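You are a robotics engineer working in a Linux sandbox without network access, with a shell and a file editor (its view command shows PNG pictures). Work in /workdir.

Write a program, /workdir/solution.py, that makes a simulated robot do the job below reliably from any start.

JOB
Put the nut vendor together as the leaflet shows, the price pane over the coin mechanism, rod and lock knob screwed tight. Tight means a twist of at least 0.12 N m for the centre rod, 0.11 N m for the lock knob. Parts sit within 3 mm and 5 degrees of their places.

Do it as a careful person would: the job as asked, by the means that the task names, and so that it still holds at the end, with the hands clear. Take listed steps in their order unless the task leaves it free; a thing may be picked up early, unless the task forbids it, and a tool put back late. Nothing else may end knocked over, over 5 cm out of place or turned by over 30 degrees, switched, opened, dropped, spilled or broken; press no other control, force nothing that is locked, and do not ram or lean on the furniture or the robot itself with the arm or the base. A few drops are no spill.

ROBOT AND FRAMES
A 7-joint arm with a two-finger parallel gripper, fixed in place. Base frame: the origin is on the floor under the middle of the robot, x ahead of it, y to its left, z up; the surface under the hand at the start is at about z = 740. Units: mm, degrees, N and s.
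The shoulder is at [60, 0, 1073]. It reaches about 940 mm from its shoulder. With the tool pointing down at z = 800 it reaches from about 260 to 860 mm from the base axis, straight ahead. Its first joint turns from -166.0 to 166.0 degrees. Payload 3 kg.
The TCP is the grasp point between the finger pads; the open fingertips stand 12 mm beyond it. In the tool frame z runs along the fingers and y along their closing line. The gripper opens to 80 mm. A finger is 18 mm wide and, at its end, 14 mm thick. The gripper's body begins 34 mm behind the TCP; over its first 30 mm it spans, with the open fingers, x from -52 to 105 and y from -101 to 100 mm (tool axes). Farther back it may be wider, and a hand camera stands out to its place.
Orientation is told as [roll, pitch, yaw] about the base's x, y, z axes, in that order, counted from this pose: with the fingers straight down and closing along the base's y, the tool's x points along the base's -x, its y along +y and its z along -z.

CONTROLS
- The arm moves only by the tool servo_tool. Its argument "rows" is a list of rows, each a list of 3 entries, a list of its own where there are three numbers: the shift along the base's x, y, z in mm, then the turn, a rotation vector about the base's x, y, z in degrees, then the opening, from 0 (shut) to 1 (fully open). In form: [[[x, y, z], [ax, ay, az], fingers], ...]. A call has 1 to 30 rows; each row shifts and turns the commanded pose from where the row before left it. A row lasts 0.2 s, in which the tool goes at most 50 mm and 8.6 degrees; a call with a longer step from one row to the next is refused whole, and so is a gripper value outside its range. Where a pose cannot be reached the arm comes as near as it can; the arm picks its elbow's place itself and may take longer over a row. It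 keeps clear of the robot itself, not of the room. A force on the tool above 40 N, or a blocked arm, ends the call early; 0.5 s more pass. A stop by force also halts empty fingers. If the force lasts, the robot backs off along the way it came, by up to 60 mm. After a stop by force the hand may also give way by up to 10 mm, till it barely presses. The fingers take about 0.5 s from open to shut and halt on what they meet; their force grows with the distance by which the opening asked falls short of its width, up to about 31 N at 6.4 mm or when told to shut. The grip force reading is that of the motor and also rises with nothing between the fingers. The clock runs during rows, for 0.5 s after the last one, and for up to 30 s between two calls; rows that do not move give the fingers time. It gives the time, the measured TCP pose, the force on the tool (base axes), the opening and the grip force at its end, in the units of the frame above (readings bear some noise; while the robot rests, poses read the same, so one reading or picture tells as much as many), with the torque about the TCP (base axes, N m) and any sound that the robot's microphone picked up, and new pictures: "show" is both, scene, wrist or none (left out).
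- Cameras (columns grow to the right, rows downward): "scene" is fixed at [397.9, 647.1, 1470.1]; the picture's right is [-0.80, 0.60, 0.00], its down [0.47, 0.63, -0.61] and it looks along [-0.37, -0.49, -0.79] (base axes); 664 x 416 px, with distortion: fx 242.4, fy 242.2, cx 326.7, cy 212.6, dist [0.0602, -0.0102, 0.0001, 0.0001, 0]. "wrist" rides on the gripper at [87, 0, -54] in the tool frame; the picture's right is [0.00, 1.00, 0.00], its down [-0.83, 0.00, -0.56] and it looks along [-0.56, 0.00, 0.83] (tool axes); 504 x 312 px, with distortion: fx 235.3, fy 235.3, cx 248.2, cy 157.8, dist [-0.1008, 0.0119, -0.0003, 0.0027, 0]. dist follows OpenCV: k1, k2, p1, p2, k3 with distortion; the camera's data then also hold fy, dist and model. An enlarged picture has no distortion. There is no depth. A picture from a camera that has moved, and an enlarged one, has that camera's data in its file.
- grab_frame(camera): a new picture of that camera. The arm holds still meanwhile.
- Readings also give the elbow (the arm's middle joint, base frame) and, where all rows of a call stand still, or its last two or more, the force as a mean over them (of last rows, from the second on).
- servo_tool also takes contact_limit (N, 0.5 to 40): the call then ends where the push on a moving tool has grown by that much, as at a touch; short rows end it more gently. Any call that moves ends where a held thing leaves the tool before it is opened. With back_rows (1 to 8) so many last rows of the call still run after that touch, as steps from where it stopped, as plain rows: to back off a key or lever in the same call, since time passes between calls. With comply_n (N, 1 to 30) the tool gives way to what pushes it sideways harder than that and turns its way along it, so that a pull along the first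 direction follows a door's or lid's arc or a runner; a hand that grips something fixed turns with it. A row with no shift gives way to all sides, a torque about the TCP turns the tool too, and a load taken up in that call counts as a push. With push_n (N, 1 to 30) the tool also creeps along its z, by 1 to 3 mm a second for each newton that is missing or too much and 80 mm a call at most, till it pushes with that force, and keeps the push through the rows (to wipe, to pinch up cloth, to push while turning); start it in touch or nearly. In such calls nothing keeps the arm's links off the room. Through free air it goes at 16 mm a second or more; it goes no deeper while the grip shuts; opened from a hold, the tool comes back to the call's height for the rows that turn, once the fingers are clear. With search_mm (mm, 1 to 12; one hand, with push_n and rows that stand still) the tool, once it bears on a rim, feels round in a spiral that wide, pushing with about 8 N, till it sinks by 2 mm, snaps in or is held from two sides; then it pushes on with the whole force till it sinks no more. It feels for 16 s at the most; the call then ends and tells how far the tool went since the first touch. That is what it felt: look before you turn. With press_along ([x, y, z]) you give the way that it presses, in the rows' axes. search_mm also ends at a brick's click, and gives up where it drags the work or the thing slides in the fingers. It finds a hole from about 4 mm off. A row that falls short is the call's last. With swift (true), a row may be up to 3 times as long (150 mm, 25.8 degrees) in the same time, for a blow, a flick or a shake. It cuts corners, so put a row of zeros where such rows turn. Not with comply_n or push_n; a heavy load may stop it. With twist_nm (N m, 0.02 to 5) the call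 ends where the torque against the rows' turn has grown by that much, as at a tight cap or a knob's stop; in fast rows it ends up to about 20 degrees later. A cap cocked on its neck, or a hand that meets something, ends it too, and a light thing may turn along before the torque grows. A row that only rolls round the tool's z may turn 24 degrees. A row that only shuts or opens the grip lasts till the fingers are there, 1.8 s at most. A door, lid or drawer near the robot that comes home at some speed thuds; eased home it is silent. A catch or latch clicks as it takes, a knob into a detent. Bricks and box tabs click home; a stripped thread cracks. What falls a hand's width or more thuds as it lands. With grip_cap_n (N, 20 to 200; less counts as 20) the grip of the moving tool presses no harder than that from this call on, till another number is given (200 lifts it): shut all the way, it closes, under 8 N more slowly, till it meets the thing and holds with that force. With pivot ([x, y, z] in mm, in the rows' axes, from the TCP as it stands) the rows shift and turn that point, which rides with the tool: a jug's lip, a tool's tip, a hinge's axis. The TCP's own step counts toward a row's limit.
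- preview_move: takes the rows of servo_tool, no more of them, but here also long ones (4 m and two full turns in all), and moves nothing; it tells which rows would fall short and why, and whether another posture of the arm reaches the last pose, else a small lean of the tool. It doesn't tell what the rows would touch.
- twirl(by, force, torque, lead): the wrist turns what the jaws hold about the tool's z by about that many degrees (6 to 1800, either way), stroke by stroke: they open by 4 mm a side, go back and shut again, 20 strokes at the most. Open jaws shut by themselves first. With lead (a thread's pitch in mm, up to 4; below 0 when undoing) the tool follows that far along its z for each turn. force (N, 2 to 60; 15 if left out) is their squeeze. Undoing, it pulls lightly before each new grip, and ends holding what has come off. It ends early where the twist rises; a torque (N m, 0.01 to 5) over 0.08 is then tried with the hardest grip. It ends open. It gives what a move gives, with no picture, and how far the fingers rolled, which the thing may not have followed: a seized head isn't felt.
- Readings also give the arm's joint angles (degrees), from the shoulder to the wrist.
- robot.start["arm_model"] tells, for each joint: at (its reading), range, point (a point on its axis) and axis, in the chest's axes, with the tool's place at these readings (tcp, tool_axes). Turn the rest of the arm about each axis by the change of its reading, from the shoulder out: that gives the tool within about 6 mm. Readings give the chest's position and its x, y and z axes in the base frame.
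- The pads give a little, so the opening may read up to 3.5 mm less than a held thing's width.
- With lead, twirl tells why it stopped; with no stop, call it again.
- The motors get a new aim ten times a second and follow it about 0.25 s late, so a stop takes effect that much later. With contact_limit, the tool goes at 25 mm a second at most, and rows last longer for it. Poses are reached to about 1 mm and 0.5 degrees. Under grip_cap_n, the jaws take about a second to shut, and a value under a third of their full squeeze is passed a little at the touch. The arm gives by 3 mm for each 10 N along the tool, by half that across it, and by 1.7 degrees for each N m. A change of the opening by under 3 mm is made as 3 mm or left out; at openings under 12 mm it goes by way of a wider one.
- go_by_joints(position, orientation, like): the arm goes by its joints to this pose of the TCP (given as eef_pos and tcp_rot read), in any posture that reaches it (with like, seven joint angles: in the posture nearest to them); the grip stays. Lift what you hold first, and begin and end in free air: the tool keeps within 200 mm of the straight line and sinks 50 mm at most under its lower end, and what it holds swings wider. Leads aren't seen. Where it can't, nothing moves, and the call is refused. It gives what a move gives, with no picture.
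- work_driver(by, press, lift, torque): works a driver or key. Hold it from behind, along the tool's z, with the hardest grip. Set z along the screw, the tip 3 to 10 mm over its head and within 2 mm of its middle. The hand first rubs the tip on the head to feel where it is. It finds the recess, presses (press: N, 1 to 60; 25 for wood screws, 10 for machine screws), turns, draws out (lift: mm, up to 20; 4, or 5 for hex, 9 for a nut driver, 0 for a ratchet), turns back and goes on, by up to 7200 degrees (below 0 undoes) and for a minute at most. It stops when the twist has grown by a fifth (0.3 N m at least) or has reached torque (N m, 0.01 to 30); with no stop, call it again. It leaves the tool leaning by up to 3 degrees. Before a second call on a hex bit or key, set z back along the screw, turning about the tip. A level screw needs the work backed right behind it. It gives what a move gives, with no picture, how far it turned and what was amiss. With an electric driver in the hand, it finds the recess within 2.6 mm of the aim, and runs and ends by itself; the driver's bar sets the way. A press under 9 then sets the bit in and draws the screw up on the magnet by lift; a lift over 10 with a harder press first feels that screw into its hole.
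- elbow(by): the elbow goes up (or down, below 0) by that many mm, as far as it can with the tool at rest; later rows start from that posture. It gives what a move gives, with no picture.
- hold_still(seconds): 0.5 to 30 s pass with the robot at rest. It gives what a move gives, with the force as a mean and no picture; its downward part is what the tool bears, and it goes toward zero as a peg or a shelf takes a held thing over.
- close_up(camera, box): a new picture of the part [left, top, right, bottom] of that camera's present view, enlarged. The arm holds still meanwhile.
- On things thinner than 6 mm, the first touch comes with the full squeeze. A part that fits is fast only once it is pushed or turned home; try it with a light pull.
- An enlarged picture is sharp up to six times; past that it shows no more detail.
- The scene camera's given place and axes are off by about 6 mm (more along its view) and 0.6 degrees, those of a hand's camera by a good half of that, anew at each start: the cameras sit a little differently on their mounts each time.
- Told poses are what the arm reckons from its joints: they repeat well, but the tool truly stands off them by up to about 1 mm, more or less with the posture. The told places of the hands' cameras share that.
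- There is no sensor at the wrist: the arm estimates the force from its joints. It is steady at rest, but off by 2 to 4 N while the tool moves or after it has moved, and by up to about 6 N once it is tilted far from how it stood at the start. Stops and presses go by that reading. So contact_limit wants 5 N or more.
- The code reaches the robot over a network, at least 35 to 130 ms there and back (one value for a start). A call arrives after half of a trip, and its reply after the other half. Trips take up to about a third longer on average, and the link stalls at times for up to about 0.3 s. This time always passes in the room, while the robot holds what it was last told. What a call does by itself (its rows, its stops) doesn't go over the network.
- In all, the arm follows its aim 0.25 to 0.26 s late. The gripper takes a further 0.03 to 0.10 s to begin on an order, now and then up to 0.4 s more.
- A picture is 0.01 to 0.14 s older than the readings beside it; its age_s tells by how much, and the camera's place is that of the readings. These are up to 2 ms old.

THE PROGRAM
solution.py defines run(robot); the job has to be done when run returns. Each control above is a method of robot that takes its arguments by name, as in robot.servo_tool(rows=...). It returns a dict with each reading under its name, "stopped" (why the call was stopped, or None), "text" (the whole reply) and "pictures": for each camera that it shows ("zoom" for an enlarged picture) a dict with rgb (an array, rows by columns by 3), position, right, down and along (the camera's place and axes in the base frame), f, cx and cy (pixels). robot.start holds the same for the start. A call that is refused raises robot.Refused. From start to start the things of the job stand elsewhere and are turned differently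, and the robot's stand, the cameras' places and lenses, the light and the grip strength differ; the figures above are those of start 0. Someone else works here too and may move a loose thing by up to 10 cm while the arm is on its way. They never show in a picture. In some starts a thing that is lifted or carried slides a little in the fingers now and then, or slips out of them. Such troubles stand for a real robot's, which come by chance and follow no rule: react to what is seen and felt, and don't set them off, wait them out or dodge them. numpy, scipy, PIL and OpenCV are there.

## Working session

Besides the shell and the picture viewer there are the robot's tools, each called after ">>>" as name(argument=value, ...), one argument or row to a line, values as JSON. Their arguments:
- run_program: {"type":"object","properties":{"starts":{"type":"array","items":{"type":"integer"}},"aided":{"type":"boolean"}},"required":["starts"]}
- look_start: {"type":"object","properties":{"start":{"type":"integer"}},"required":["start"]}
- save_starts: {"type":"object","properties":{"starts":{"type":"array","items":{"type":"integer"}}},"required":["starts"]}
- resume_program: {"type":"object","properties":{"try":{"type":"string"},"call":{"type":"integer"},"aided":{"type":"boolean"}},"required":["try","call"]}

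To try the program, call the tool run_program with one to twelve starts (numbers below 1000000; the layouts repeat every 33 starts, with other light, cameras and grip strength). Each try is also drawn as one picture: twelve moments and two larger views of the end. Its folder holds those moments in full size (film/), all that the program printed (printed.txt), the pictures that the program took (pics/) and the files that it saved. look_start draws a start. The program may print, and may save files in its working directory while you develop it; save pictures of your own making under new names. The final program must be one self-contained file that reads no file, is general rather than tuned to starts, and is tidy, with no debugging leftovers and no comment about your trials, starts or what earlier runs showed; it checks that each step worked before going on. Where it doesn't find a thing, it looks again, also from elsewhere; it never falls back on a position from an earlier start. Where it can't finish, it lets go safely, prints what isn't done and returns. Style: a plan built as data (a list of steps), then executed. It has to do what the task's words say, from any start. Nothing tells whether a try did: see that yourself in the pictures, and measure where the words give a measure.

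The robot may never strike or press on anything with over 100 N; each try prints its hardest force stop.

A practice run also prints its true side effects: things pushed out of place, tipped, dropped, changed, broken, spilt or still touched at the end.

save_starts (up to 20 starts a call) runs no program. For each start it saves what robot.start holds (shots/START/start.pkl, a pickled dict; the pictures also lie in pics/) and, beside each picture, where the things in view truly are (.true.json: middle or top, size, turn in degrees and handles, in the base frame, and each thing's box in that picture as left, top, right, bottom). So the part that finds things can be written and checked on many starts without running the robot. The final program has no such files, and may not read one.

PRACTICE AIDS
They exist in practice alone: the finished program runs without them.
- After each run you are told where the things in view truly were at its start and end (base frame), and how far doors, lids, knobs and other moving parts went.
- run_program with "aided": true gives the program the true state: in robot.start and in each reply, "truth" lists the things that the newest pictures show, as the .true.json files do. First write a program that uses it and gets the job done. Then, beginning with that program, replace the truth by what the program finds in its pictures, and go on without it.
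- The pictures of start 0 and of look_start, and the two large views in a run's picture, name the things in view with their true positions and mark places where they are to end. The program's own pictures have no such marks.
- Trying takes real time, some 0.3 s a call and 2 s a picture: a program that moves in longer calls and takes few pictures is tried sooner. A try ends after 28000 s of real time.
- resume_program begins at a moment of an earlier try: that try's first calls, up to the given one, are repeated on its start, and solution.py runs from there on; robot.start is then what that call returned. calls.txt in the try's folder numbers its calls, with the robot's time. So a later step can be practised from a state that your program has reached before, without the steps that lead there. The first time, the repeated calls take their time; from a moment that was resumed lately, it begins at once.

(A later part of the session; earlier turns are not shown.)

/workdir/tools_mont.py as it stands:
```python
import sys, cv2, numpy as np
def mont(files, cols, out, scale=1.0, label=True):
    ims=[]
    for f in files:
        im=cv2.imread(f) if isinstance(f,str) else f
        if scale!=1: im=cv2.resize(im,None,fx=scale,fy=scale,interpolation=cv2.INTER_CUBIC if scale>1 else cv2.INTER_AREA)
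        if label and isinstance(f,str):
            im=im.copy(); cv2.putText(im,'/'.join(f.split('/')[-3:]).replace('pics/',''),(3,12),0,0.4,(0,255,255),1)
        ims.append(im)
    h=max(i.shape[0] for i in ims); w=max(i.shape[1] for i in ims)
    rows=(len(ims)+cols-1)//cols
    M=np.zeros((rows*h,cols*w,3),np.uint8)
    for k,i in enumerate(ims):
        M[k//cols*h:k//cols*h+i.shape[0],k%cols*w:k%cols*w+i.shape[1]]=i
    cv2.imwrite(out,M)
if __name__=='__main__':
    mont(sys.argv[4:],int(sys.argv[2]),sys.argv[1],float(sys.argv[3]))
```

View /workdir/runs/003_start7/film.png

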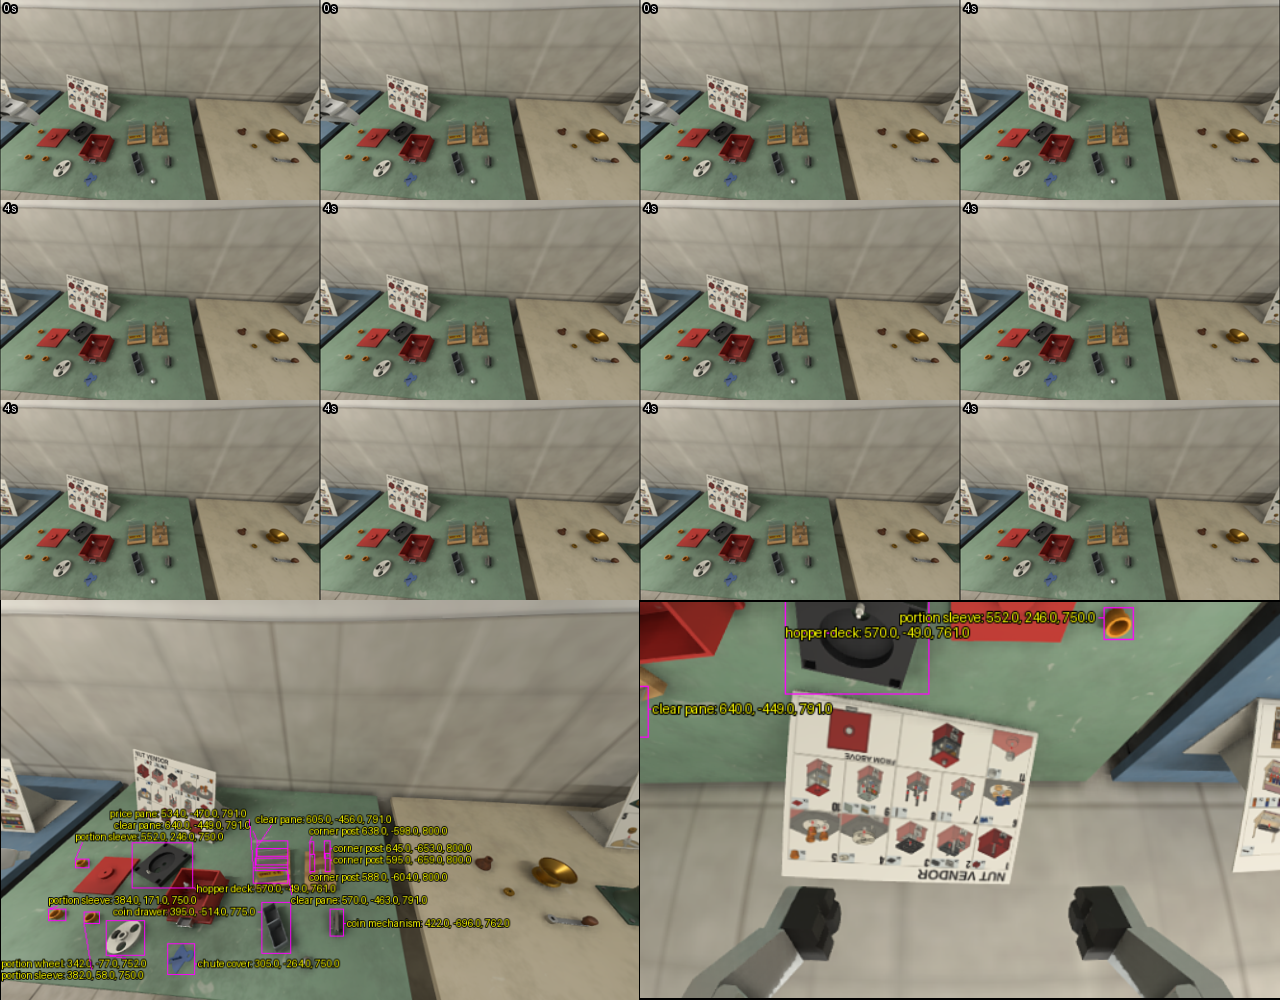

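```bash
cd /workdir; cat > solution.py <<'E'
import numpy as np, cv2
def run(robot):
    rows=[[[5,0,0],[0,-5,0],1]]*6
    r=robot.servo_tool(rows=rows,show='wrist')
    rows=[[[10,-3,-5],[0,0,0],1]]*6
    r=robot.servo_tool(rows=rows,show='wrist')
    print(r['text'])
    F=1400; M=np.zeros((1900,2900,3),np.uint8)
    for y in range(40,290,48):
        for x in range(40,400,78):
            z=robot.close_up(camera='wrist', box=[x,y,x+84,y+52])['pictures']['zoom']
            s=F/z['f']; A=np.array([[s,0,1450-s*z['cx']],[0,s,950-s*z['cy']]])
            w=cv2.warpAffine(z['rgb'],A,(2900,1900)); m=cv2.warpAffine(np.ones(z['rgb'].shape[:2],np.uint8),A,(2900,1900))
            m=cv2.erode(m,np.ones((5,5)))>0
            M[m]=w[m]
    cv2.imwrite('leaf.png',M[::-1,::-1,::-1])
E
```

```text
(no output)
```

>>> run_program(
  starts=[7],
  aided=true,
)

```text
start 7: the program crashed; ended at 6 s after 28 calls; force stops 0; side effects: none; picture: runs/004_start7/film.png
truly, at the start (base frame, mm): coin drawer middle [395.0, -514.0, 775.0], turned 33.0 degrees; coin mechanism middle [422.0, -696.0, 762.0], turned 180.0 degrees; hopper deck middle [570.0, -49.0, 761.0], turned -111.0 degrees; portion wheel middle [342.0, -77.0, 752.0], turned 114.0 degrees; portion sleeve middle [552.0, 246.0, 750.0], turned -35.0 degrees; portion sleeve middle [384.0, 171.0, 750.0], turned 157.0 degrees; portion sleeve middle [382.0, 58.0, 750.0], turned -112.0 degrees; chute cover middle [305.0, -264.0, 750.0], turned -163.0 degrees; corner post middle [588.0, -604.0, 800.0], turned -83.0 degrees; corner post middle [595.0, -659.0, 800.0], turned -83.0 degrees; corner post middle [638.0, -598.0, 800.0], turned -83.0 degrees; corner post middle [645.0, -653.0, 800.0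], turned -83.0 degrees; clear pane middle [640.0, -449.0, 791.0], turned -78.0 degrees; clear pane middle [605.0, -456.0, 791.0], turned -78.0 degrees; clear pane middle [570.0, -463.0, 791.0], turned -78.0 degrees; price pane middle [534.0, -470.0, 791.0], turned -78.0 degrees
truly, at the end (base frame, mm): coin drawer middle [395.0, -514.0, 775.0], turned 33.0 degrees; coin mechanism middle [422.0, -696.0, 762.0], turned 180.0 degrees; hopper deck middle [570.0, -49.0, 761.0], turned -111.0 degrees; portion wheel middle [342.0, -77.0, 752.0], turned 114.0 degrees; portion sleeve middle [552.0, 246.0, 750.0], turned -35.0 degrees; portion sleeve middle [384.0, 171.0, 750.0], turned 157.0 degrees; portion sleeve middle [382.0, 58.0, 750.0], turned -112.0 degrees; chute cover middle [305.0, -264.0, 750.0], turned -163.0 degrees; corner post middle [588.0, -604.0, 800.0], turned -83.0 degrees; corner post middle [595.0, -659.0, 800.0], turned -83.0 degrees; corner post middle [638.0, -598.0, 800.0], turned -83.0 degrees; corner post middle [645.0, -653.0, 800.0], turned -83.0 degrees; clear pane middle [640.0, -449.0, 791.0], turned -78.0 degrees; clear pane middle [605.0, -456.0, 791.0], turned -78.0 degrees; clear pane middle [570.0, -463.0, 791.0], turned -78.0 degrees; price pane middle [534.0, -470.0, 791.0], turned -78.0 degrees
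clock: 3.5
eef_pos: [571.8, 44.9, 965.8]
tcp_rot: [-0.2, -30.1, 0.2]
force: [-1.3, 0.9, 0.5]
moment: [-0.2, -0.14, -0.09]
width: 80.0
finger_force: 0.1
joint angles: [-11.0, -2.2, 12.3, 151.2, -23.6, 1.0, 24.8]
elbow: [129.9, 3.9, 1392.2]
joints allow a turn about the tool's z of: [100.0, -240.0]
chest position: [0.1, -0.1, 1072.9]
chest axes: [[1.0, 0.0, -0.0001], [0.0, 1.0, 0.0], [0.0001, 0.0, 1.0]]
Traceback (most recent call last):
  File "solution.py", line 11, in run
    z=robot.close_up(camera='wrist', box=[x,y,x+84,y+52])['pictures']['zoom']
      ~~~~~~~~~~~~~~^^^^^^^^^^^^^^^^^^^^^^^^^^^^^^^^^^^^^
Refused: 332 is not a number from 0 to 312
```

```bash
cd /workdir; cat > tmp/st.py <<'E'
import glob,json,cv2,numpy as np
F=1400; M=np.zeros((1900,2900,3),np.uint8)
for f in sorted(glob.glob('runs/004_start7/pics/*zoom.png')):
    z=json.load(open(f[:-3]+'json')); im=cv2.imread(f)
    s=F/z['f']; A=np.array([[s,0,1450-s*z['cx']],[0,s,950-s*z['cy']]])
    w=cv2.warpAffine(im,A,(2900,1900)); m=cv2.warpAffine(np.ones(im.shape[:2],np.uint8),A,(2900,1900))
    m=cv2.erode(m,np.ones((5,5)))>0
    M[m]=w[m]
print(z)
cv2.imwrite('tmp/leaf.png',M[::-1,::-1][150:1750,450:2700])
E
python3 tmp/st.py
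```

```text
{'position': [469.5, 44.9, 969.4], 'right': [-0.0013, 1.0, -0.0031], 'down': [0.4327, 0.0034, 0.9015], 'along': [0.9015, -0.0002, -0.4327], 'f': 1168.1, 'cx': -524.8, 'cy': -379.1, 'age_s': 0.12}
```

View /workdir/tmp/leaf.png

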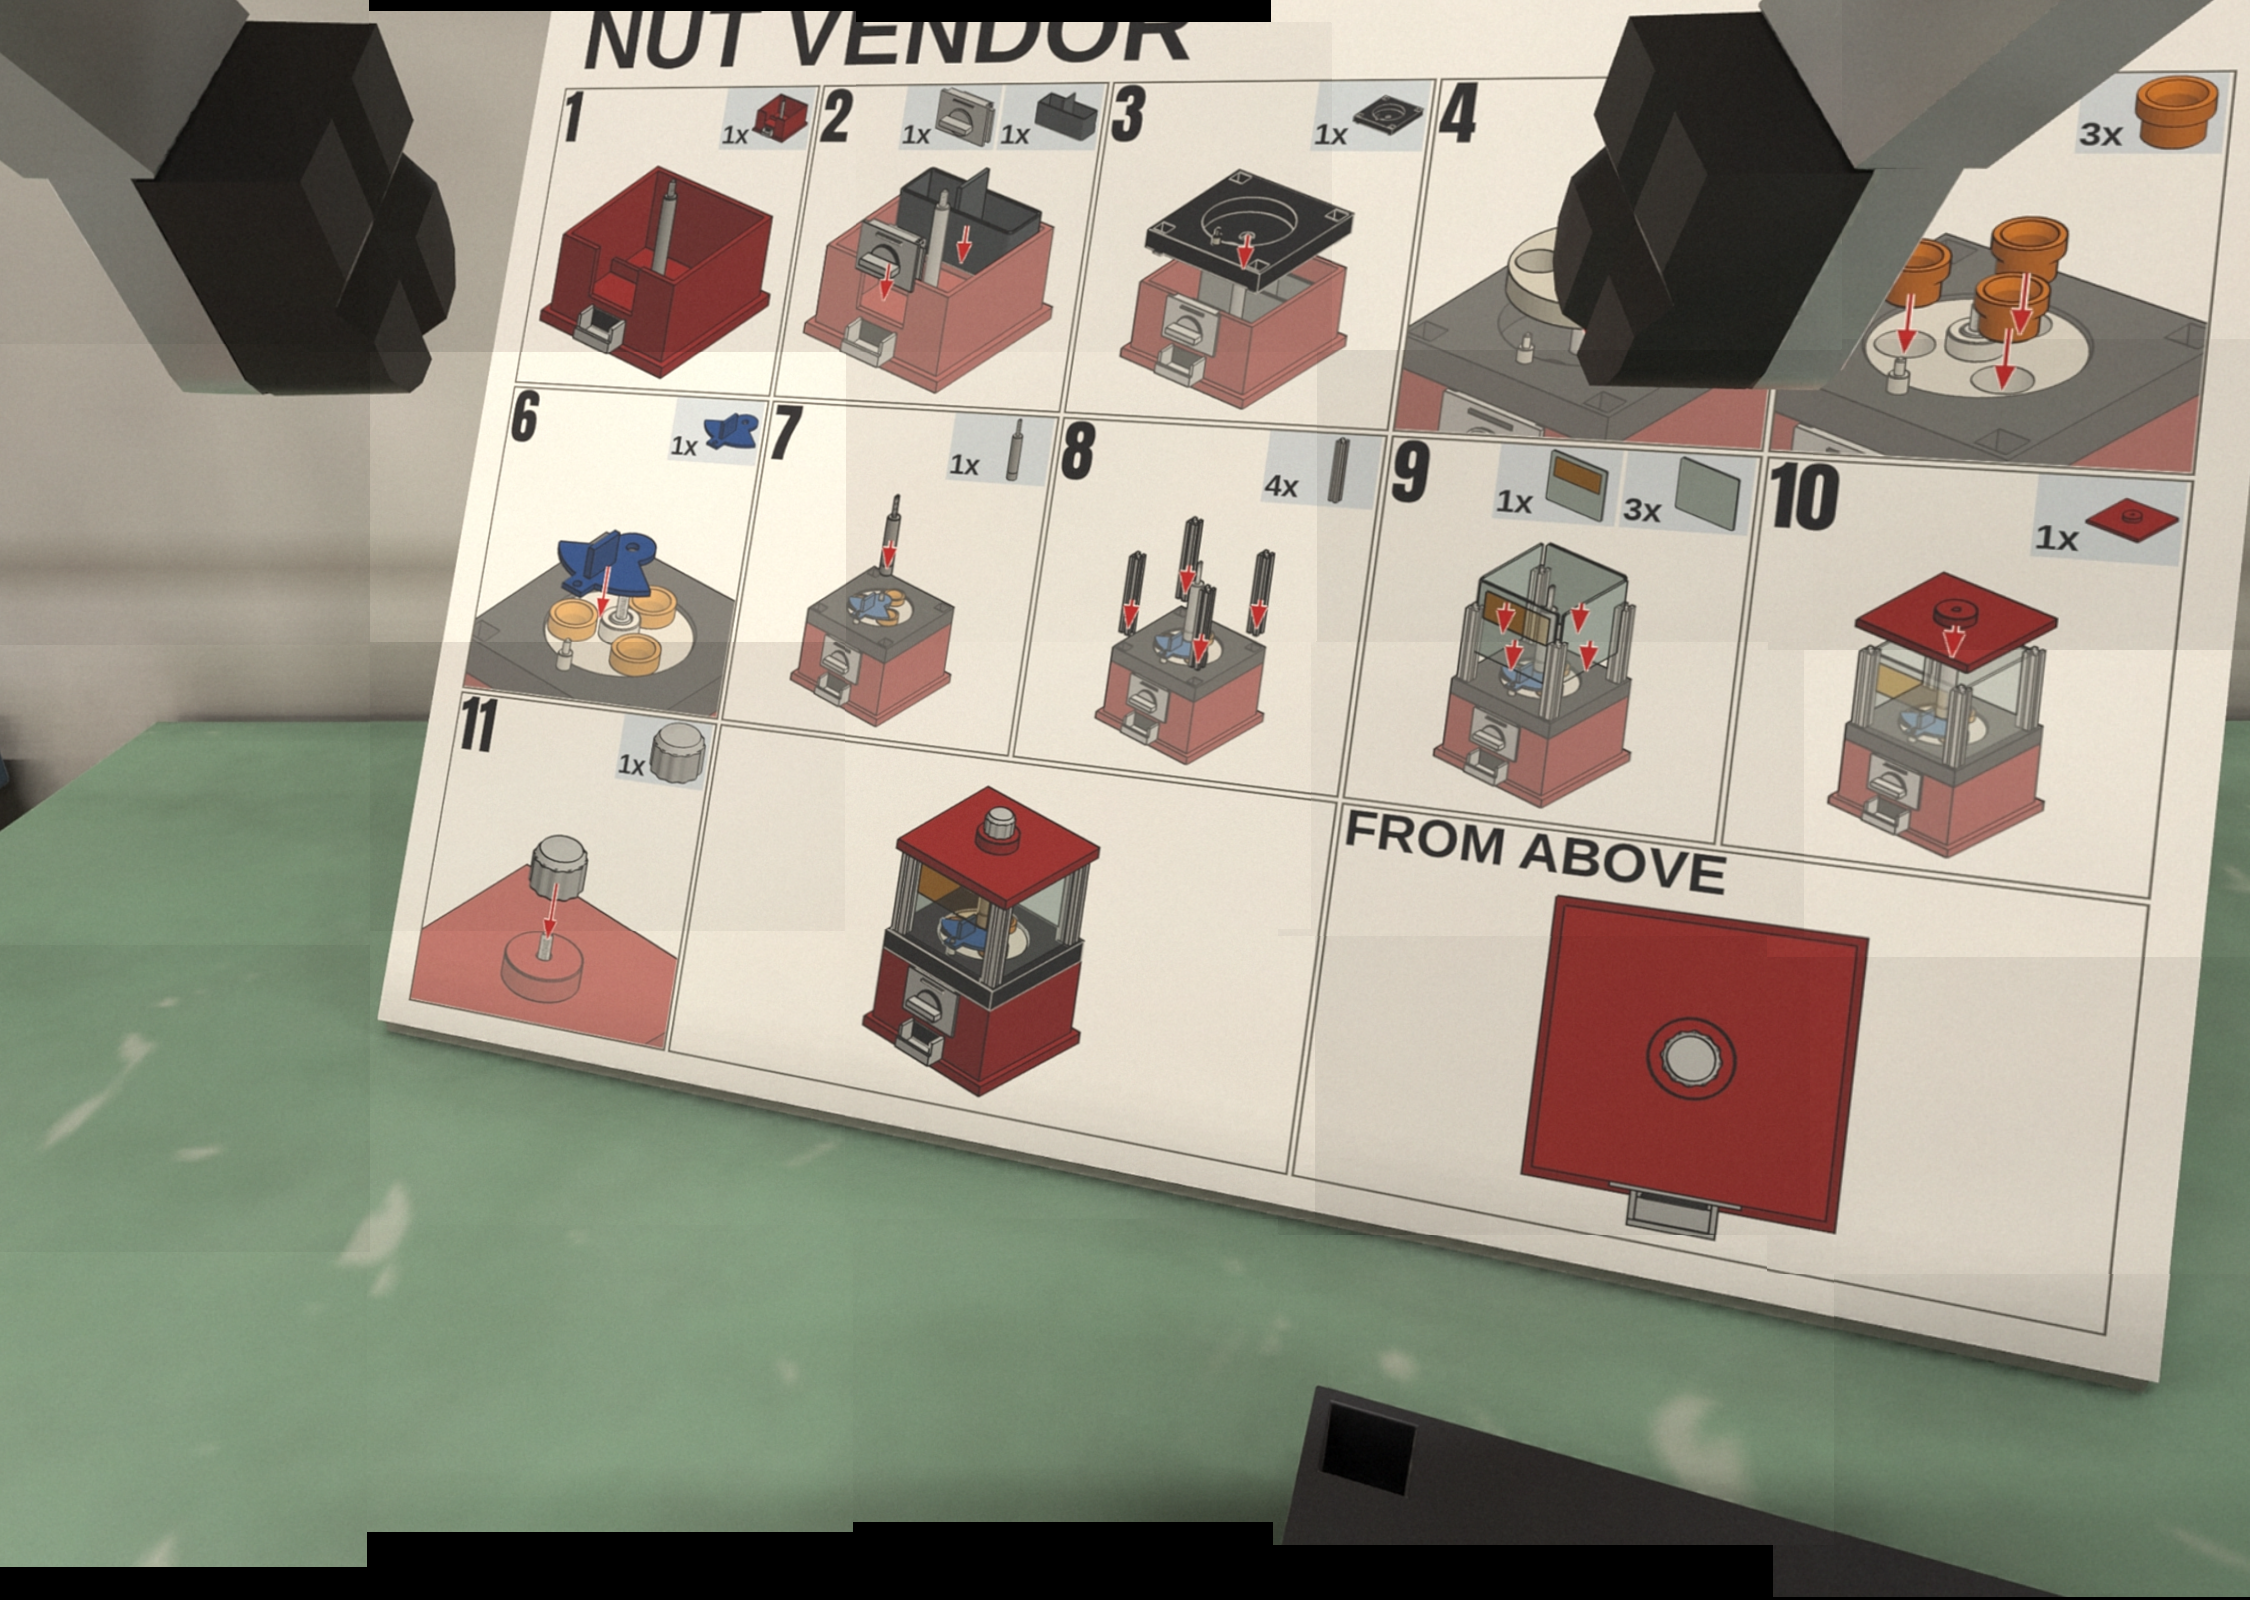

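```bash
mkdir -p /workdir/dev; cd /workdir; cat > dev/xl.py <<'E'
import numpy as np, cv2, json, pickle, time
from scipy.spatial.transform import Rotation as Rot
R0=np.diag([-1.,1,-1])
def Rof(rpy): return Rot.from_euler('xyz',rpy,degrees=True).as_matrix()@R0
def Rz(a): return Rot.from_euler('z',a,degrees=True).as_matrix()
def Ry(a): return Rot.from_euler('y',a,degrees=True).as_matrix()
CAMP=np.array([87,0,-54.]); ALONG=np.array([-0.5618,0,0.8273])
class X:
    def __init__(s,robot):
        s.r=robot; s.upd(robot.start); s.g=1; s.log=[]
    def upd(s,r):
        if 'eef_pos' in r:
            s.p=np.array(r['eef_pos']); s.R=Rof(r['tcp_rot']); s.last=r
        return r
    def go(s,p,R,g=None,step=40,astep=8,**k):
        if g is not None: s.g=g
        d=np.array(p)-s.p; a=Rot.from_matrix(R@s.R.T).as_rotvec(degrees=True)
        n=int(max(1,np.ceil(np.linalg.norm(d)/step),np.ceil(np.linalg.norm(a)/astep)))
        rows=[[(d/n).tolist(),(a/n).tolist(),s.g]]*n
        for i in range(0,n,30):
            r=s.upd(s.r.servo_tool(rows=rows[i:i+30],**k))
            if r['stopped']: print('STOP',r['stopped']); break
        return r
    def yaw(s): return Rot.from_matrix(s.R@R0.T).as_euler('xyz',degrees=True)[2]
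    def view(s,tgt,yaw,tilt,dist,safe=None):
        R=Rz(yaw)@Ry(tilt)@R0
        c=np.array(tgt)-R@ALONG*dist
        p=c-R@CAMP
        s.go(p,R)
        return p,R
    def shot(s,name,tgt=None,rad=None):
        if tgt is None:
            pic=s.r.grab_frame(camera='wrist')['pictures']['wrist']
        else:
            c=s.p+s.R@CAMP; A=s.R@np.array([[0,1,0],[-0.8273,0,-0.5618],ALONG]).T
            q=A.T@(np.array(tgt)-c); u=248.2+235.3*q[0]/q[2]; v=157.8+235.3*q[1]/q[2]
            h=max(26,235*rad/q[2]); h=min(h,155); w=h*504/312
            u=np.clip(u,w,504-w); v=np.clip(v,h,312-h)
            pic=s.r.close_up(camera='wrist',box=[int(u-w),int(v-h),int(u+w),int(v+h)])['pictures']['zoom']
        s.log.append(dict(name=name,pic=pic,p=s.p.copy(),R=s.R.copy(),q=s.last.get('joint angles')))
        return pic
    def save(s): pickle.dump(s.log,open('log.pkl','wb'))
E
cat > solution.py <<'E'
import sys; sys.path.insert(0,'/workdir/dev')
from xl import *
def run(robot):
    x=X(robot); t=time.time()
    # command behaviour
    for d in [0.3,0.3,0.3,0,0,-0.3,-0.3,-0.3,1,0,-1,0]:
        r=x.upd(robot.servo_tool(rows=[[[d,0,0],[0,0,0],1]])); print(d,r['eef_pos'],r['tcp_rot'],r['force'],r['clock'])
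    print(time.time()-t)
    for yaw,p in [(0,(430,-50,1050)),(-30,(400,-250,1050)),(-60,(330,-450,1050))]:
        x.go(p,Rz(yaw)@Ry(15)@R0); print(x.last['text']); x.shot('ov')
    print(time.time()-t)
    x.save()
E
```

```text
(no output)
```

>>> run_program(
  starts=[7],
)

```text
start 7: the program ran to its end; ended at 15 s after 18 calls; force stops 0; side effects: none; picture: runs/005_start7/film.png
truly, at the start (base frame, mm): coin drawer middle [395.0, -514.0, 775.0], turned 33.0 degrees; coin mechanism middle [422.0, -696.0, 762.0], turned 180.0 degrees; hopper deck middle [570.0, -49.0, 761.0], turned -111.0 degrees; portion wheel middle [342.0, -77.0, 752.0], turned 114.0 degrees; portion sleeve middle [552.0, 246.0, 750.0], turned -35.0 degrees; portion sleeve middle [384.0, 171.0, 750.0], turned 157.0 degrees; portion sleeve middle [382.0, 58.0, 750.0], turned -112.0 degrees; chute cover middle [305.0, -264.0, 750.0], turned -163.0 degrees; corner post middle [588.0, -604.0, 800.0], turned -83.0 degrees; corner post middle [595.0, -659.0, 800.0], turned -83.0 degrees; corner post middle [638.0, -598.0, 800.0], turned -83.0 degrees; corner post middle [645.0, -653.0, 800.0], turned -83.0 degrees; clear pane middle [640.0, -449.0, 791.0], turned -78.0 degrees; clear pane middle [605.0, -456.0, 791.0], turned -78.0 degrees; clear pane middle [570.0, -463.0, 791.0], turned -78.0 degrees; price pane middle [534.0, -470.0, 791.0], turned -78.0 degrees
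truly, at the end (base frame, mm): coin drawer middle [395.0, -514.0, 775.0], turned 33.0 degrees; coin mechanism middle [422.0, -696.0, 762.0], turned 180.0 degrees; hopper deck middle [570.0, -49.0, 761.0], turned -111.0 degrees; portion wheel middle [342.0, -77.0, 752.0], turned 114.0 degrees; chute cover middle [305.0, -264.0, 750.0], turned -163.0 degrees; corner post middle [588.0, -604.0, 800.0], turned -83.0 degrees; corner post middle [595.0, -659.0, 800.0], turned -83.0 degrees; corner post middle [638.0, -598.0, 800.0], turned -83.0 degrees; corner post middle [645.0, -653.0, 800.0], turned -83.0 degrees; clear pane middle [640.0, -449.0, 791.0], turned -78.0 degrees; clear pane middle [605.0, -456.0, 791.0], turned -78.0 degrees; clear pane middle [570.0, -463.0, 791.0], turned -78.0 degrees; price pane middle [534.0, -470.0, 791.0], turned -78.0 degrees; centre rod middle [542.0, -637.0, 800.0], turned -83.0 degrees; lock knob middle [321.0, -616.0, 750.0], turned 151.0 degrees; vendor body middle [453.0, -240.0, 804.0], turned -90.0 degrees
0.3 [481.1, 62.5, 996.7] [0.0, -0.1, 0.1] [0.0, -0.1, -0.1] 0.8
0.3 [481.6, 62.5, 996.8] [0.0, -0.1, 0.1] [-0.1, -0.1, 0.0] 1.5
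0.3 [481.6, 62.5, 996.8] [0.0, -0.1, 0.1] [0.1, -0.2, -0.2] 2.3
0 [481.7, 62.4, 996.7] [0.0, -0.1, 0.1] [0.0, -0.2, -0.3] 3.0
0 [481.6, 62.4, 996.7] [0.0, -0.1, 0.1] [0.1, -0.1, -0.2] 3.8
-0.3 [481.6, 62.4, 996.7] [0.0, -0.1, 0.1] [0.1, -0.2, -0.2] 4.5
-0.3 [481.6, 62.4, 996.7] [0.0, -0.1, 0.1] [0.0, -0.3, -0.3] 5.2
-0.3 [481.6, 62.4, 996.7] [0.0, -0.1, 0.1] [-0.1, -0.2, -0.2] 6.0
1 [481.7, 62.4, 996.7] [0.0, -0.1, 0.1] [0.0, -0.2, -0.2] 6.8
0 [481.6, 62.4, 996.7] [0.0, -0.1, 0.1] [0.0, -0.2, -0.2] 7.5
-1 [481.6, 62.4, 996.7] [0.0, -0.1, 0.1] [0.0, -0.2, -0.2] 8.2
0 [481.6, 62.4, 996.7] [0.0, -0.1, 0.1] [0.1, -0.2, -0.3] 9.0
7.128623962402344
clock: 10.4
eef_pos: [429.8, -49.6, 1050.3]
tcp_rot: [0.0, 14.8, 0.2]
force: [0.4, 1.8, -0.2]
moment: [-0.21, 0.02, 0.01]
width: 80.0
finger_force: 0.1
joint angles: [1.6, -20.4, -7.9, 140.9, -4.3, 74.1, -3.9]
elbow: [26.9, -12.0, 1398.0]
joints allow a turn about the tool's z of: [130.0, -260.0]
chest position: [-0.0, -0.1, 1072.9]
chest axes: [[1.0, 0.0, 0.0], [0.0, 1.0, 0.0], [0.0, 0.0, 1.0]]
clock: 12.9
eef_pos: [399.8, -249.4, 1049.6]
tcp_rot: [0.0, 15.2, -29.9]
force: [0.8, 0.0, 0.3]
moment: [0.04, 0.14, -0.01]
width: 80.0
finger_force: 0.1
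joint angles: [-12.7, -12.2, -21.8, 132.2, -5.7, 74.5, -1.4]
elbow: [61.1, -32.0, 1398.0]
joints allow a turn about the tool's z of: [120.0, -260.0]
chest position: [-0.0, -0.1, 1072.9]
chest axes: [[1.0, 0.0, 0.0], [0.0, 1.0, 0.0], [0.0, 0.0, 1.0]]
clock: 14.7
eef_pos: [330.0, -450.4, 1050.7]
tcp_rot: [0.2, 14.9, -60.2]
force: [0.5, 0.8, -0.1]
moment: [-0.2, 0.09, 0.05]
width: 80.0
finger_force: 0.1
joint angles: [-25.6, 7.2, -35.0, 111.7, 4.3, 77.4, -2.1]
elbow: [136.0, -88.9, 1378.0]
joints allow a turn about the tool's z of: [120.0, -200.0]
chest position: [-0.0, -0.1, 1072.9]
chest axes: [[1.0, 0.0, 0.0], [0.0, 1.0, 0.0], [0.0, 0.0, 1.0]]
12.7305166721344
```

```bash
cd /workdir; d=$(ls -d runs/*|tail -1); head -30 $d/printed.txt; python3 tools_mont.py tmp/m.png 2 1.5 $d/pics/0[0-9][0-9]_wrist.png
```

```text
0.3 [481.1, 62.5, 996.7] [0.0, -0.1, 0.1] [0.0, -0.1, -0.1] 0.8
0.3 [481.6, 62.5, 996.8] [0.0, -0.1, 0.1] [-0.1, -0.1, 0.0] 1.5
0.3 [481.6, 62.5, 996.8] [0.0, -0.1, 0.1] [0.1, -0.2, -0.2] 2.3
0 [481.7, 62.4, 996.7] [0.0, -0.1, 0.1] [0.0, -0.2, -0.3] 3.0
0 [481.6, 62.4, 996.7] [0.0, -0.1, 0.1] [0.1, -0.1, -0.2] 3.8
-0.3 [481.6, 62.4, 996.7] [0.0, -0.1, 0.1] [0.1, -0.2, -0.2] 4.5
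-0.3 [481.6, 62.4, 996.7] [0.0, -0.1, 0.1] [0.0, -0.3, -0.3] 5.2
-0.3 [481.6, 62.4, 996.7] [0.0, -0.1, 0.1] [-0.1, -0.2, -0.2] 6.0
1 [481.7, 62.4, 996.7] [0.0, -0.1, 0.1] [0.0, -0.2, -0.2] 6.8
0 [481.6, 62.4, 996.7] [0.0, -0.1, 0.1] [0.0, -0.2, -0.2] 7.5
-1 [481.6, 62.4, 996.7] [0.0, -0.1, 0.1] [0.0, -0.2, -0.2] 8.2
0 [481.6, 62.4, 996.7] [0.0, -0.1, 0.1] [0.1, -0.2, -0.3] 9.0
7.128623962402344
clock: 10.4
eef_pos: [429.8, -49.6, 1050.3]
tcp_rot: [0.0, 14.8, 0.2]
force: [0.4, 1.8, -0.2]
moment: [-0.21, 0.02, 0.01]
width: 80.0
finger_force: 0.1
joint angles: [1.6, -20.4, -7.9, 140.9, -4.3, 74.1, -3.9]
elbow: [26.9, -12.0, 1398.0]
joints allow a turn about the tool's z of: [130.0, -260.0]
chest position: [-0.0, -0.1, 1072.9]
chest axes: [[1.0, 0.0, 0.0], [0.0, 1.0, 0.0], [0.0, 0.0, 1.0]]
clock: 12.9
eef_pos: [399.8, -249.4, 1049.6]
tcp_rot: [0.0, 15.2, -29.9]
force: [0.8, 0.0, 0.3]
moment: [0.04, 0.14, -0.01]
```

View /workdir/tmp/m.png

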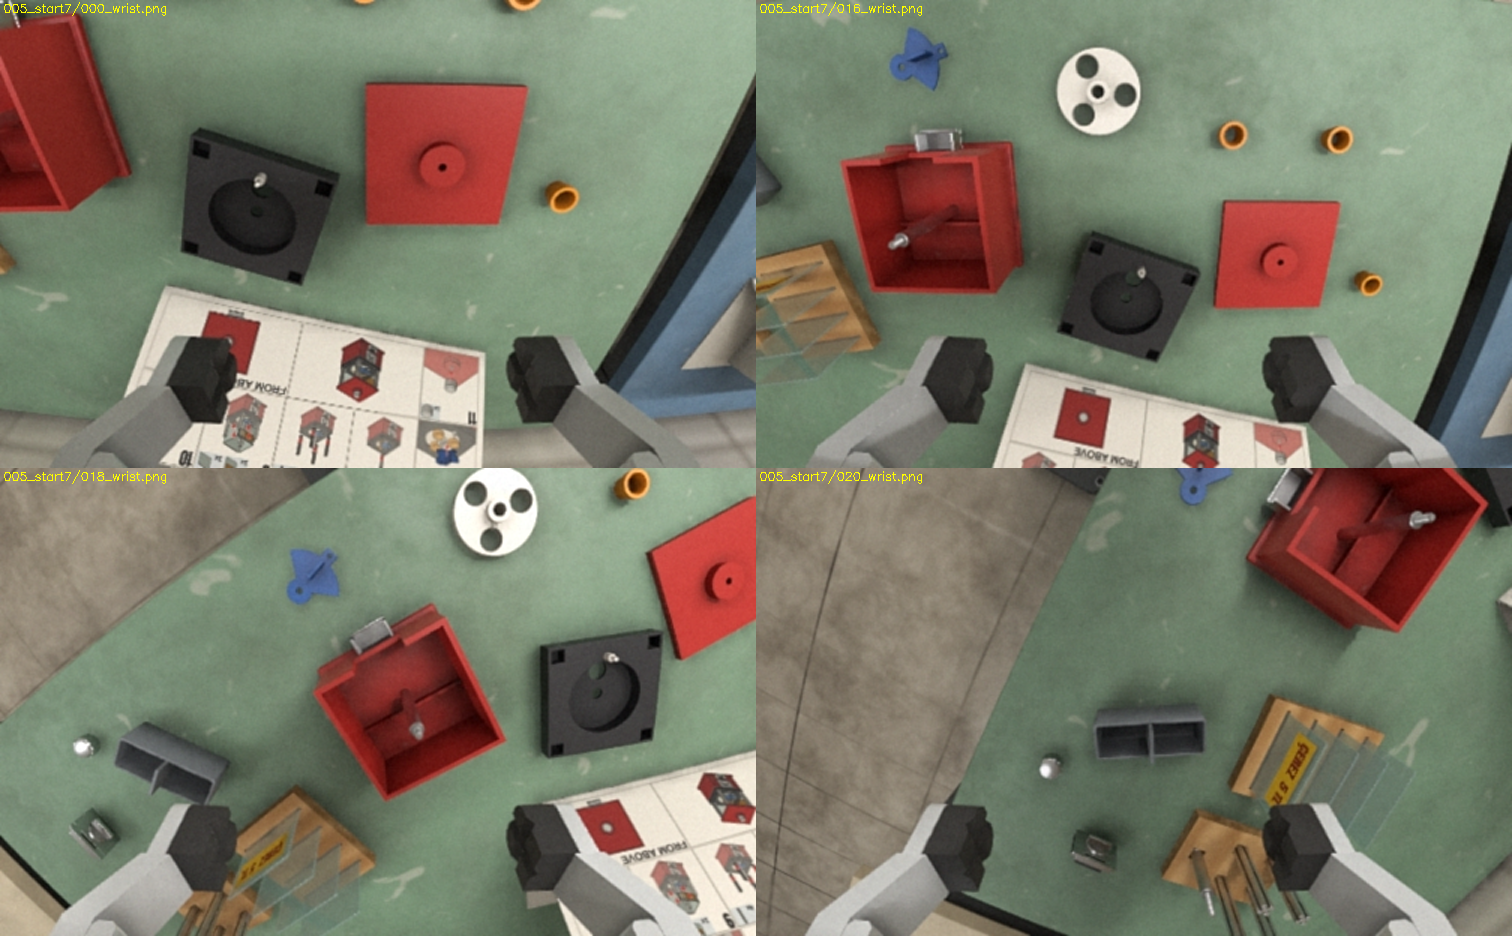

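```bash
cd /workdir; cat > solution.py <<'E'
import sys; sys.path.insert(0,'/workdir/dev')
from xl import *
T=dict(base=((453,-240,800),105,260),deck=((570,-49,760),95,260),lid=((545,115,745),95,260),wheel=((342,-77,752),50,200),sleeve=((382,58,750),22,180),cover=((305,-264,748),42,220),
 drawer=((395,-514,775),70,230),knob=((321,-616,750),20,180),mech=((422,-696,762),40,200),posts=((595,-632,800),95,270),panes=((587,-460,790),105,270))
def run(robot):
    x=X(robot); t=time.time()
    for name,(tg,rad,dist) in T.items():
        az=np.degrees(np.arctan2(tg[1],tg[0]))
        far=np.hypot(tg[0],tg[1])>700
        V=[(0,25),(0,-15),(-85,-5),(0,0),(85,-5)]+([] if name in('posts',) else [(170,0)])+[(85,0),(0,0)]
        for i,(dy,tilt) in enumerate(V):
            p,R=x.view(tg,az+dy,tilt,dist)
            if i==3 or i>=len(V)-2: continue
            x.shot(name,tg,rad)
            print(name,i,np.round(x.p-p,1),x.last['joint angles'])
        x.go(x.p*[1,1,0]+[0,0,1000],x.R)
        x.save()
E
```

```text
(no output)
```

>>> run_program(
  starts=[7],
  aided=true,
)

```text
start 7: the program ran to its end; ended at 239 s after 152 calls; force stops 0; side effects: none; picture: runs/006_start7/film.png
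truly, at the start (base frame, mm): coin drawer middle [395.0, -514.0, 775.0], turned 33.0 degrees; coin mechanism middle [422.0, -696.0, 762.0], turned 180.0 degrees; hopper deck middle [570.0, -49.0, 761.0], turned -111.0 degrees; portion wheel middle [342.0, -77.0, 752.0], turned 114.0 degrees; portion sleeve middle [552.0, 246.0, 750.0], turned -35.0 degrees; portion sleeve middle [384.0, 171.0, 750.0], turned 157.0 degrees; portion sleeve middle [382.0, 58.0, 750.0], turned -112.0 degrees; chute cover middle [305.0, -264.0, 750.0], turned -163.0 degrees; corner post middle [588.0, -604.0, 800.0], turned -83.0 degrees; corner post middle [595.0, -659.0, 800.0], turned -83.0 degrees; corner post middle [638.0, -598.0, 800.0], turned -83.0 degrees; corner post middle [645.0, -653.0, 800.0], turned -83.0 degrees; clear pane middle [640.0, -449.0, 791.0], turned -78.0 degrees; clear pane middle [605.0, -456.0, 791.0], turned -78.0 degrees; clear pane middle [570.0, -463.0, 791.0], turned -78.0 degrees; price pane middle [534.0, -470.0, 791.0], turned -78.0 degrees
truly, at the end (base frame, mm): coin drawer middle [395.0, -514.0, 775.0], turned 33.0 degrees; coin mechanism middle [422.0, -696.0, 762.0], turned 180.0 degrees; hopper deck middle [570.0, -49.0, 761.0], turned -111.0 degrees; portion wheel middle [342.0, -77.0, 752.0], turned 114.0 degrees; portion sleeve middle [552.0, 246.0, 750.0], turned -35.0 degrees; portion sleeve middle [384.0, 171.0, 750.0], turned 157.0 degrees; portion sleeve middle [382.0, 58.0, 750.0], turned -112.0 degrees; chute cover middle [305.0, -264.0, 750.0], turned -163.0 degrees; corner post middle [588.0, -604.0, 800.0], turned -83.0 degrees; corner post middle [595.0, -659.0, 800.0], turned -83.0 degrees; corner post middle [638.0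, -598.0, 800.0], turned -83.0 degrees; corner post middle [645.0, -653.0, 800.0], turned -83.0 degrees; clear pane middle [640.0, -449.0, 791.0], turned -78.0 degrees; clear pane middle [605.0, -456.0, 791.0], turned -78.0 degrees; clear pane middle [570.0, -463.0, 791.0], turned -78.0 degrees; price pane middle [534.0, -470.0, 791.0], turned -78.0 degrees
5]
wheel 5 [-0.2  0.5 -0.7] [-74.9, -27.1, 73.4, 167.1, 52.6, 33.0, -208.4]
sleeve 0 [ 0.8  0.3 -0.4] [-84.9, -54.0, 99.6, 142.4, 53.7, 75.2, -39.6]
sleeve 1 [ 0.7 -0.5 -0.1] [-48.4, -51.0, 94.0, 173.3, 105.3, 42.0, -60.1]
sleeve 2 [-0.4 -0.6  0.4] [-57.1, -52.6, 93.6, 162.2, 75.5, 50.0, 44.7]
sleeve 4 [-0.3 -0.4  1. ] [-64.3, -21.4, 82.0, 164.9, 59.0, 30.6, -131.0]
sleeve 5 [ 0.8 -0.1  0.1] [-59.3, -11.9, 77.8, 164.8, 34.1, 21.2, -192.9]
cover 0 [ 0.7 -0.3 -0.9] [-143.6, -37.8, 99.1, 139.3, 35.3, 68.8, -33.4]
cover 1 [ 1.3 -2.4  0.6] [-100.0, -36.4, 76.6, 173.9, 90.3, 30.8, -67.2]
cover 2 [ 0.9  0.3 -0.1] [-111.4, -50.2, 88.0, 158.8, 67.5, 50.4, 43.5]
cover 4 [-0.1 -0.6  0.1] [-110.9, -11.4, 60.0, 160.6, 31.8, 29.4, -124.0]
cover 5 [-0.2  0.7 -0.5] [-102.5, -4.9, 56.9, 157.0, 9.9, 25.9, -184.0]
drawer 0 [ 0.4 -0.9 -1.5] [-78.6, 45.1, 31.3, 78.5, -20.7, 88.2, 7.7]
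drawer 1 [-0.9  0.   0.7] [-97.9, 13.8, 37.1, 139.5, -22.3, 15.5, 10.7]
drawer 2 [ 0.3 -0.8  0.1] [-69.1, 23.2, 19.0, 114.1, -18.1, 44.8, 99.0]
drawer 4 [ 1.3 -0.2  0.5] [-108.6, 34.3, 49.6, 111.0, -27.7, 48.9, -77.9]
drawer 5 [-0.6 -0.2 -0.8] [-105.5, 47.1, 58.4, 99.5, -45.9, 60.8, -148.4]
knob 0 [-0.4  0.3  0.4] [-77.8, 65.0, 23.4, 50.2, -21.1, 93.4, 3.9]
knob 1 [-0.5  0.   0.3] [-94.2, 33.2, 24.5, 118.6, -33.4, 18.2, 17.9]
knob 2 [ 1.2 -0.2  0.3] [-71.9, 37.3, 8.4, 100.2, -14.3, 43.0, 92.7]
knob 4 [-0.3 -0.   0.4] [-107.1, 48.5, 43.5, 97.0, -34.7, 50.3, -73.1]
knob 5 [-0.1  1.2 -1. ] [-109.2, 56.1, 52.8, 92.5, -50.7, 58.1, -147.4]
mech 0 [-48.6  44.7  51.2] [-71.1, 69.5, 25.1, 29.1, -23.6, 98.8, 1.2]
mech 1 [ 0.6  0.8 -1.4] [-89.6, 45.9, 30.6, 94.1, -34.3, 33.6, 15.5]
mech 2 [-0.8  0.4  0.4] [-66.6, 58.3, 13.4, 58.4, -18.4, 65.2, 92.8]
mech 4 [ 0.3  0.6 -0.3] [-87.3, 67.3, 42.7, 53.8, -36.2, 70.6, -80.2]
mech 5 [-0.1  1.7  0.4] [-71.8, 78.0, 36.7, 25.8, -36.4, 80.7, -167.4]
posts 0 [-150.9  -25.6   14.8] [-63.2, 63.7, 13.2, 28.7, -12.3, 93.7, -0.8]
posts 1 [-1.4 -0.2  0.1] [-66.2, 32.3, 17.9, 97.7, -13.7, 37.2, 4.3]
posts 2 [-13.8   3.9  -2.4] [-43.7, 68.7, 1.1, 25.7, -6.7, 83.9, 81.0]
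posts 4 [ 5.7 35.9  3. ] [-57.2, 69.9, 12.7, 22.9, -8.8, 86.7, -60.2]
panes 0 [-10.3 -22.5   5.5] [-44.3, 63.9, 5.7, 29.1, -6.0, 107.1, -1.5]
panes 1 [-0.6 -0.1 -0.3] [-47.4, 12.9, 5.6, 128.7, -0.5, 23.4, -4.0]
panes 2 [1.1 0.3 0.2] [-25.4, 32.4, -9.9, 90.5, 0.6, 57.5, 89.3]
panes 4 [-0.2 -1.4  0. ] [-62.8, 35.1, 17.6, 87.5, -5.8, 59.2, -92.4]
panes 5 [0.5 0.7 0.8] [-58.2, 50.3, 27.5, 63.3, -22.0, 71.1, -164.4]
```

```bash
cd /workdir; cat > dev/vl.py <<'E'
import pickle, sys, cv2, numpy as np
sys.path.insert(0,'/workdir')
from tools_mont import mont
def load(run): return pickle.load(open(f'/workdir/runs/{run}/log.pkl','rb'))
def bgr(p): return np.ascontiguousarray(p['rgb'][:,:,::-1])
if __name__=='__main__':
    L=load(sys.argv[1]); names=sys.argv[2].split(','); 
    ims=[]
    for i,e in enumerate(L):
        if e['name'] in names:
            im=bgr(e['pic']); cv2.putText(im,str(i),(3,14),0,0.5,(0,255,255),1); ims.append(im)
    mont(ims,int(sys.argv[3]),'/workdir/tmp/m.png',float(sys.argv[4]))
E
python3 dev/vl.py 006_start7 base 2 1.9; cp tmp/m.png tmp/m1.png;  python3 dev/vl.py 006_start7 deck,lid 3 1.3; cp tmp/m.png tmp/m2.png
```

```text
(no output)
```

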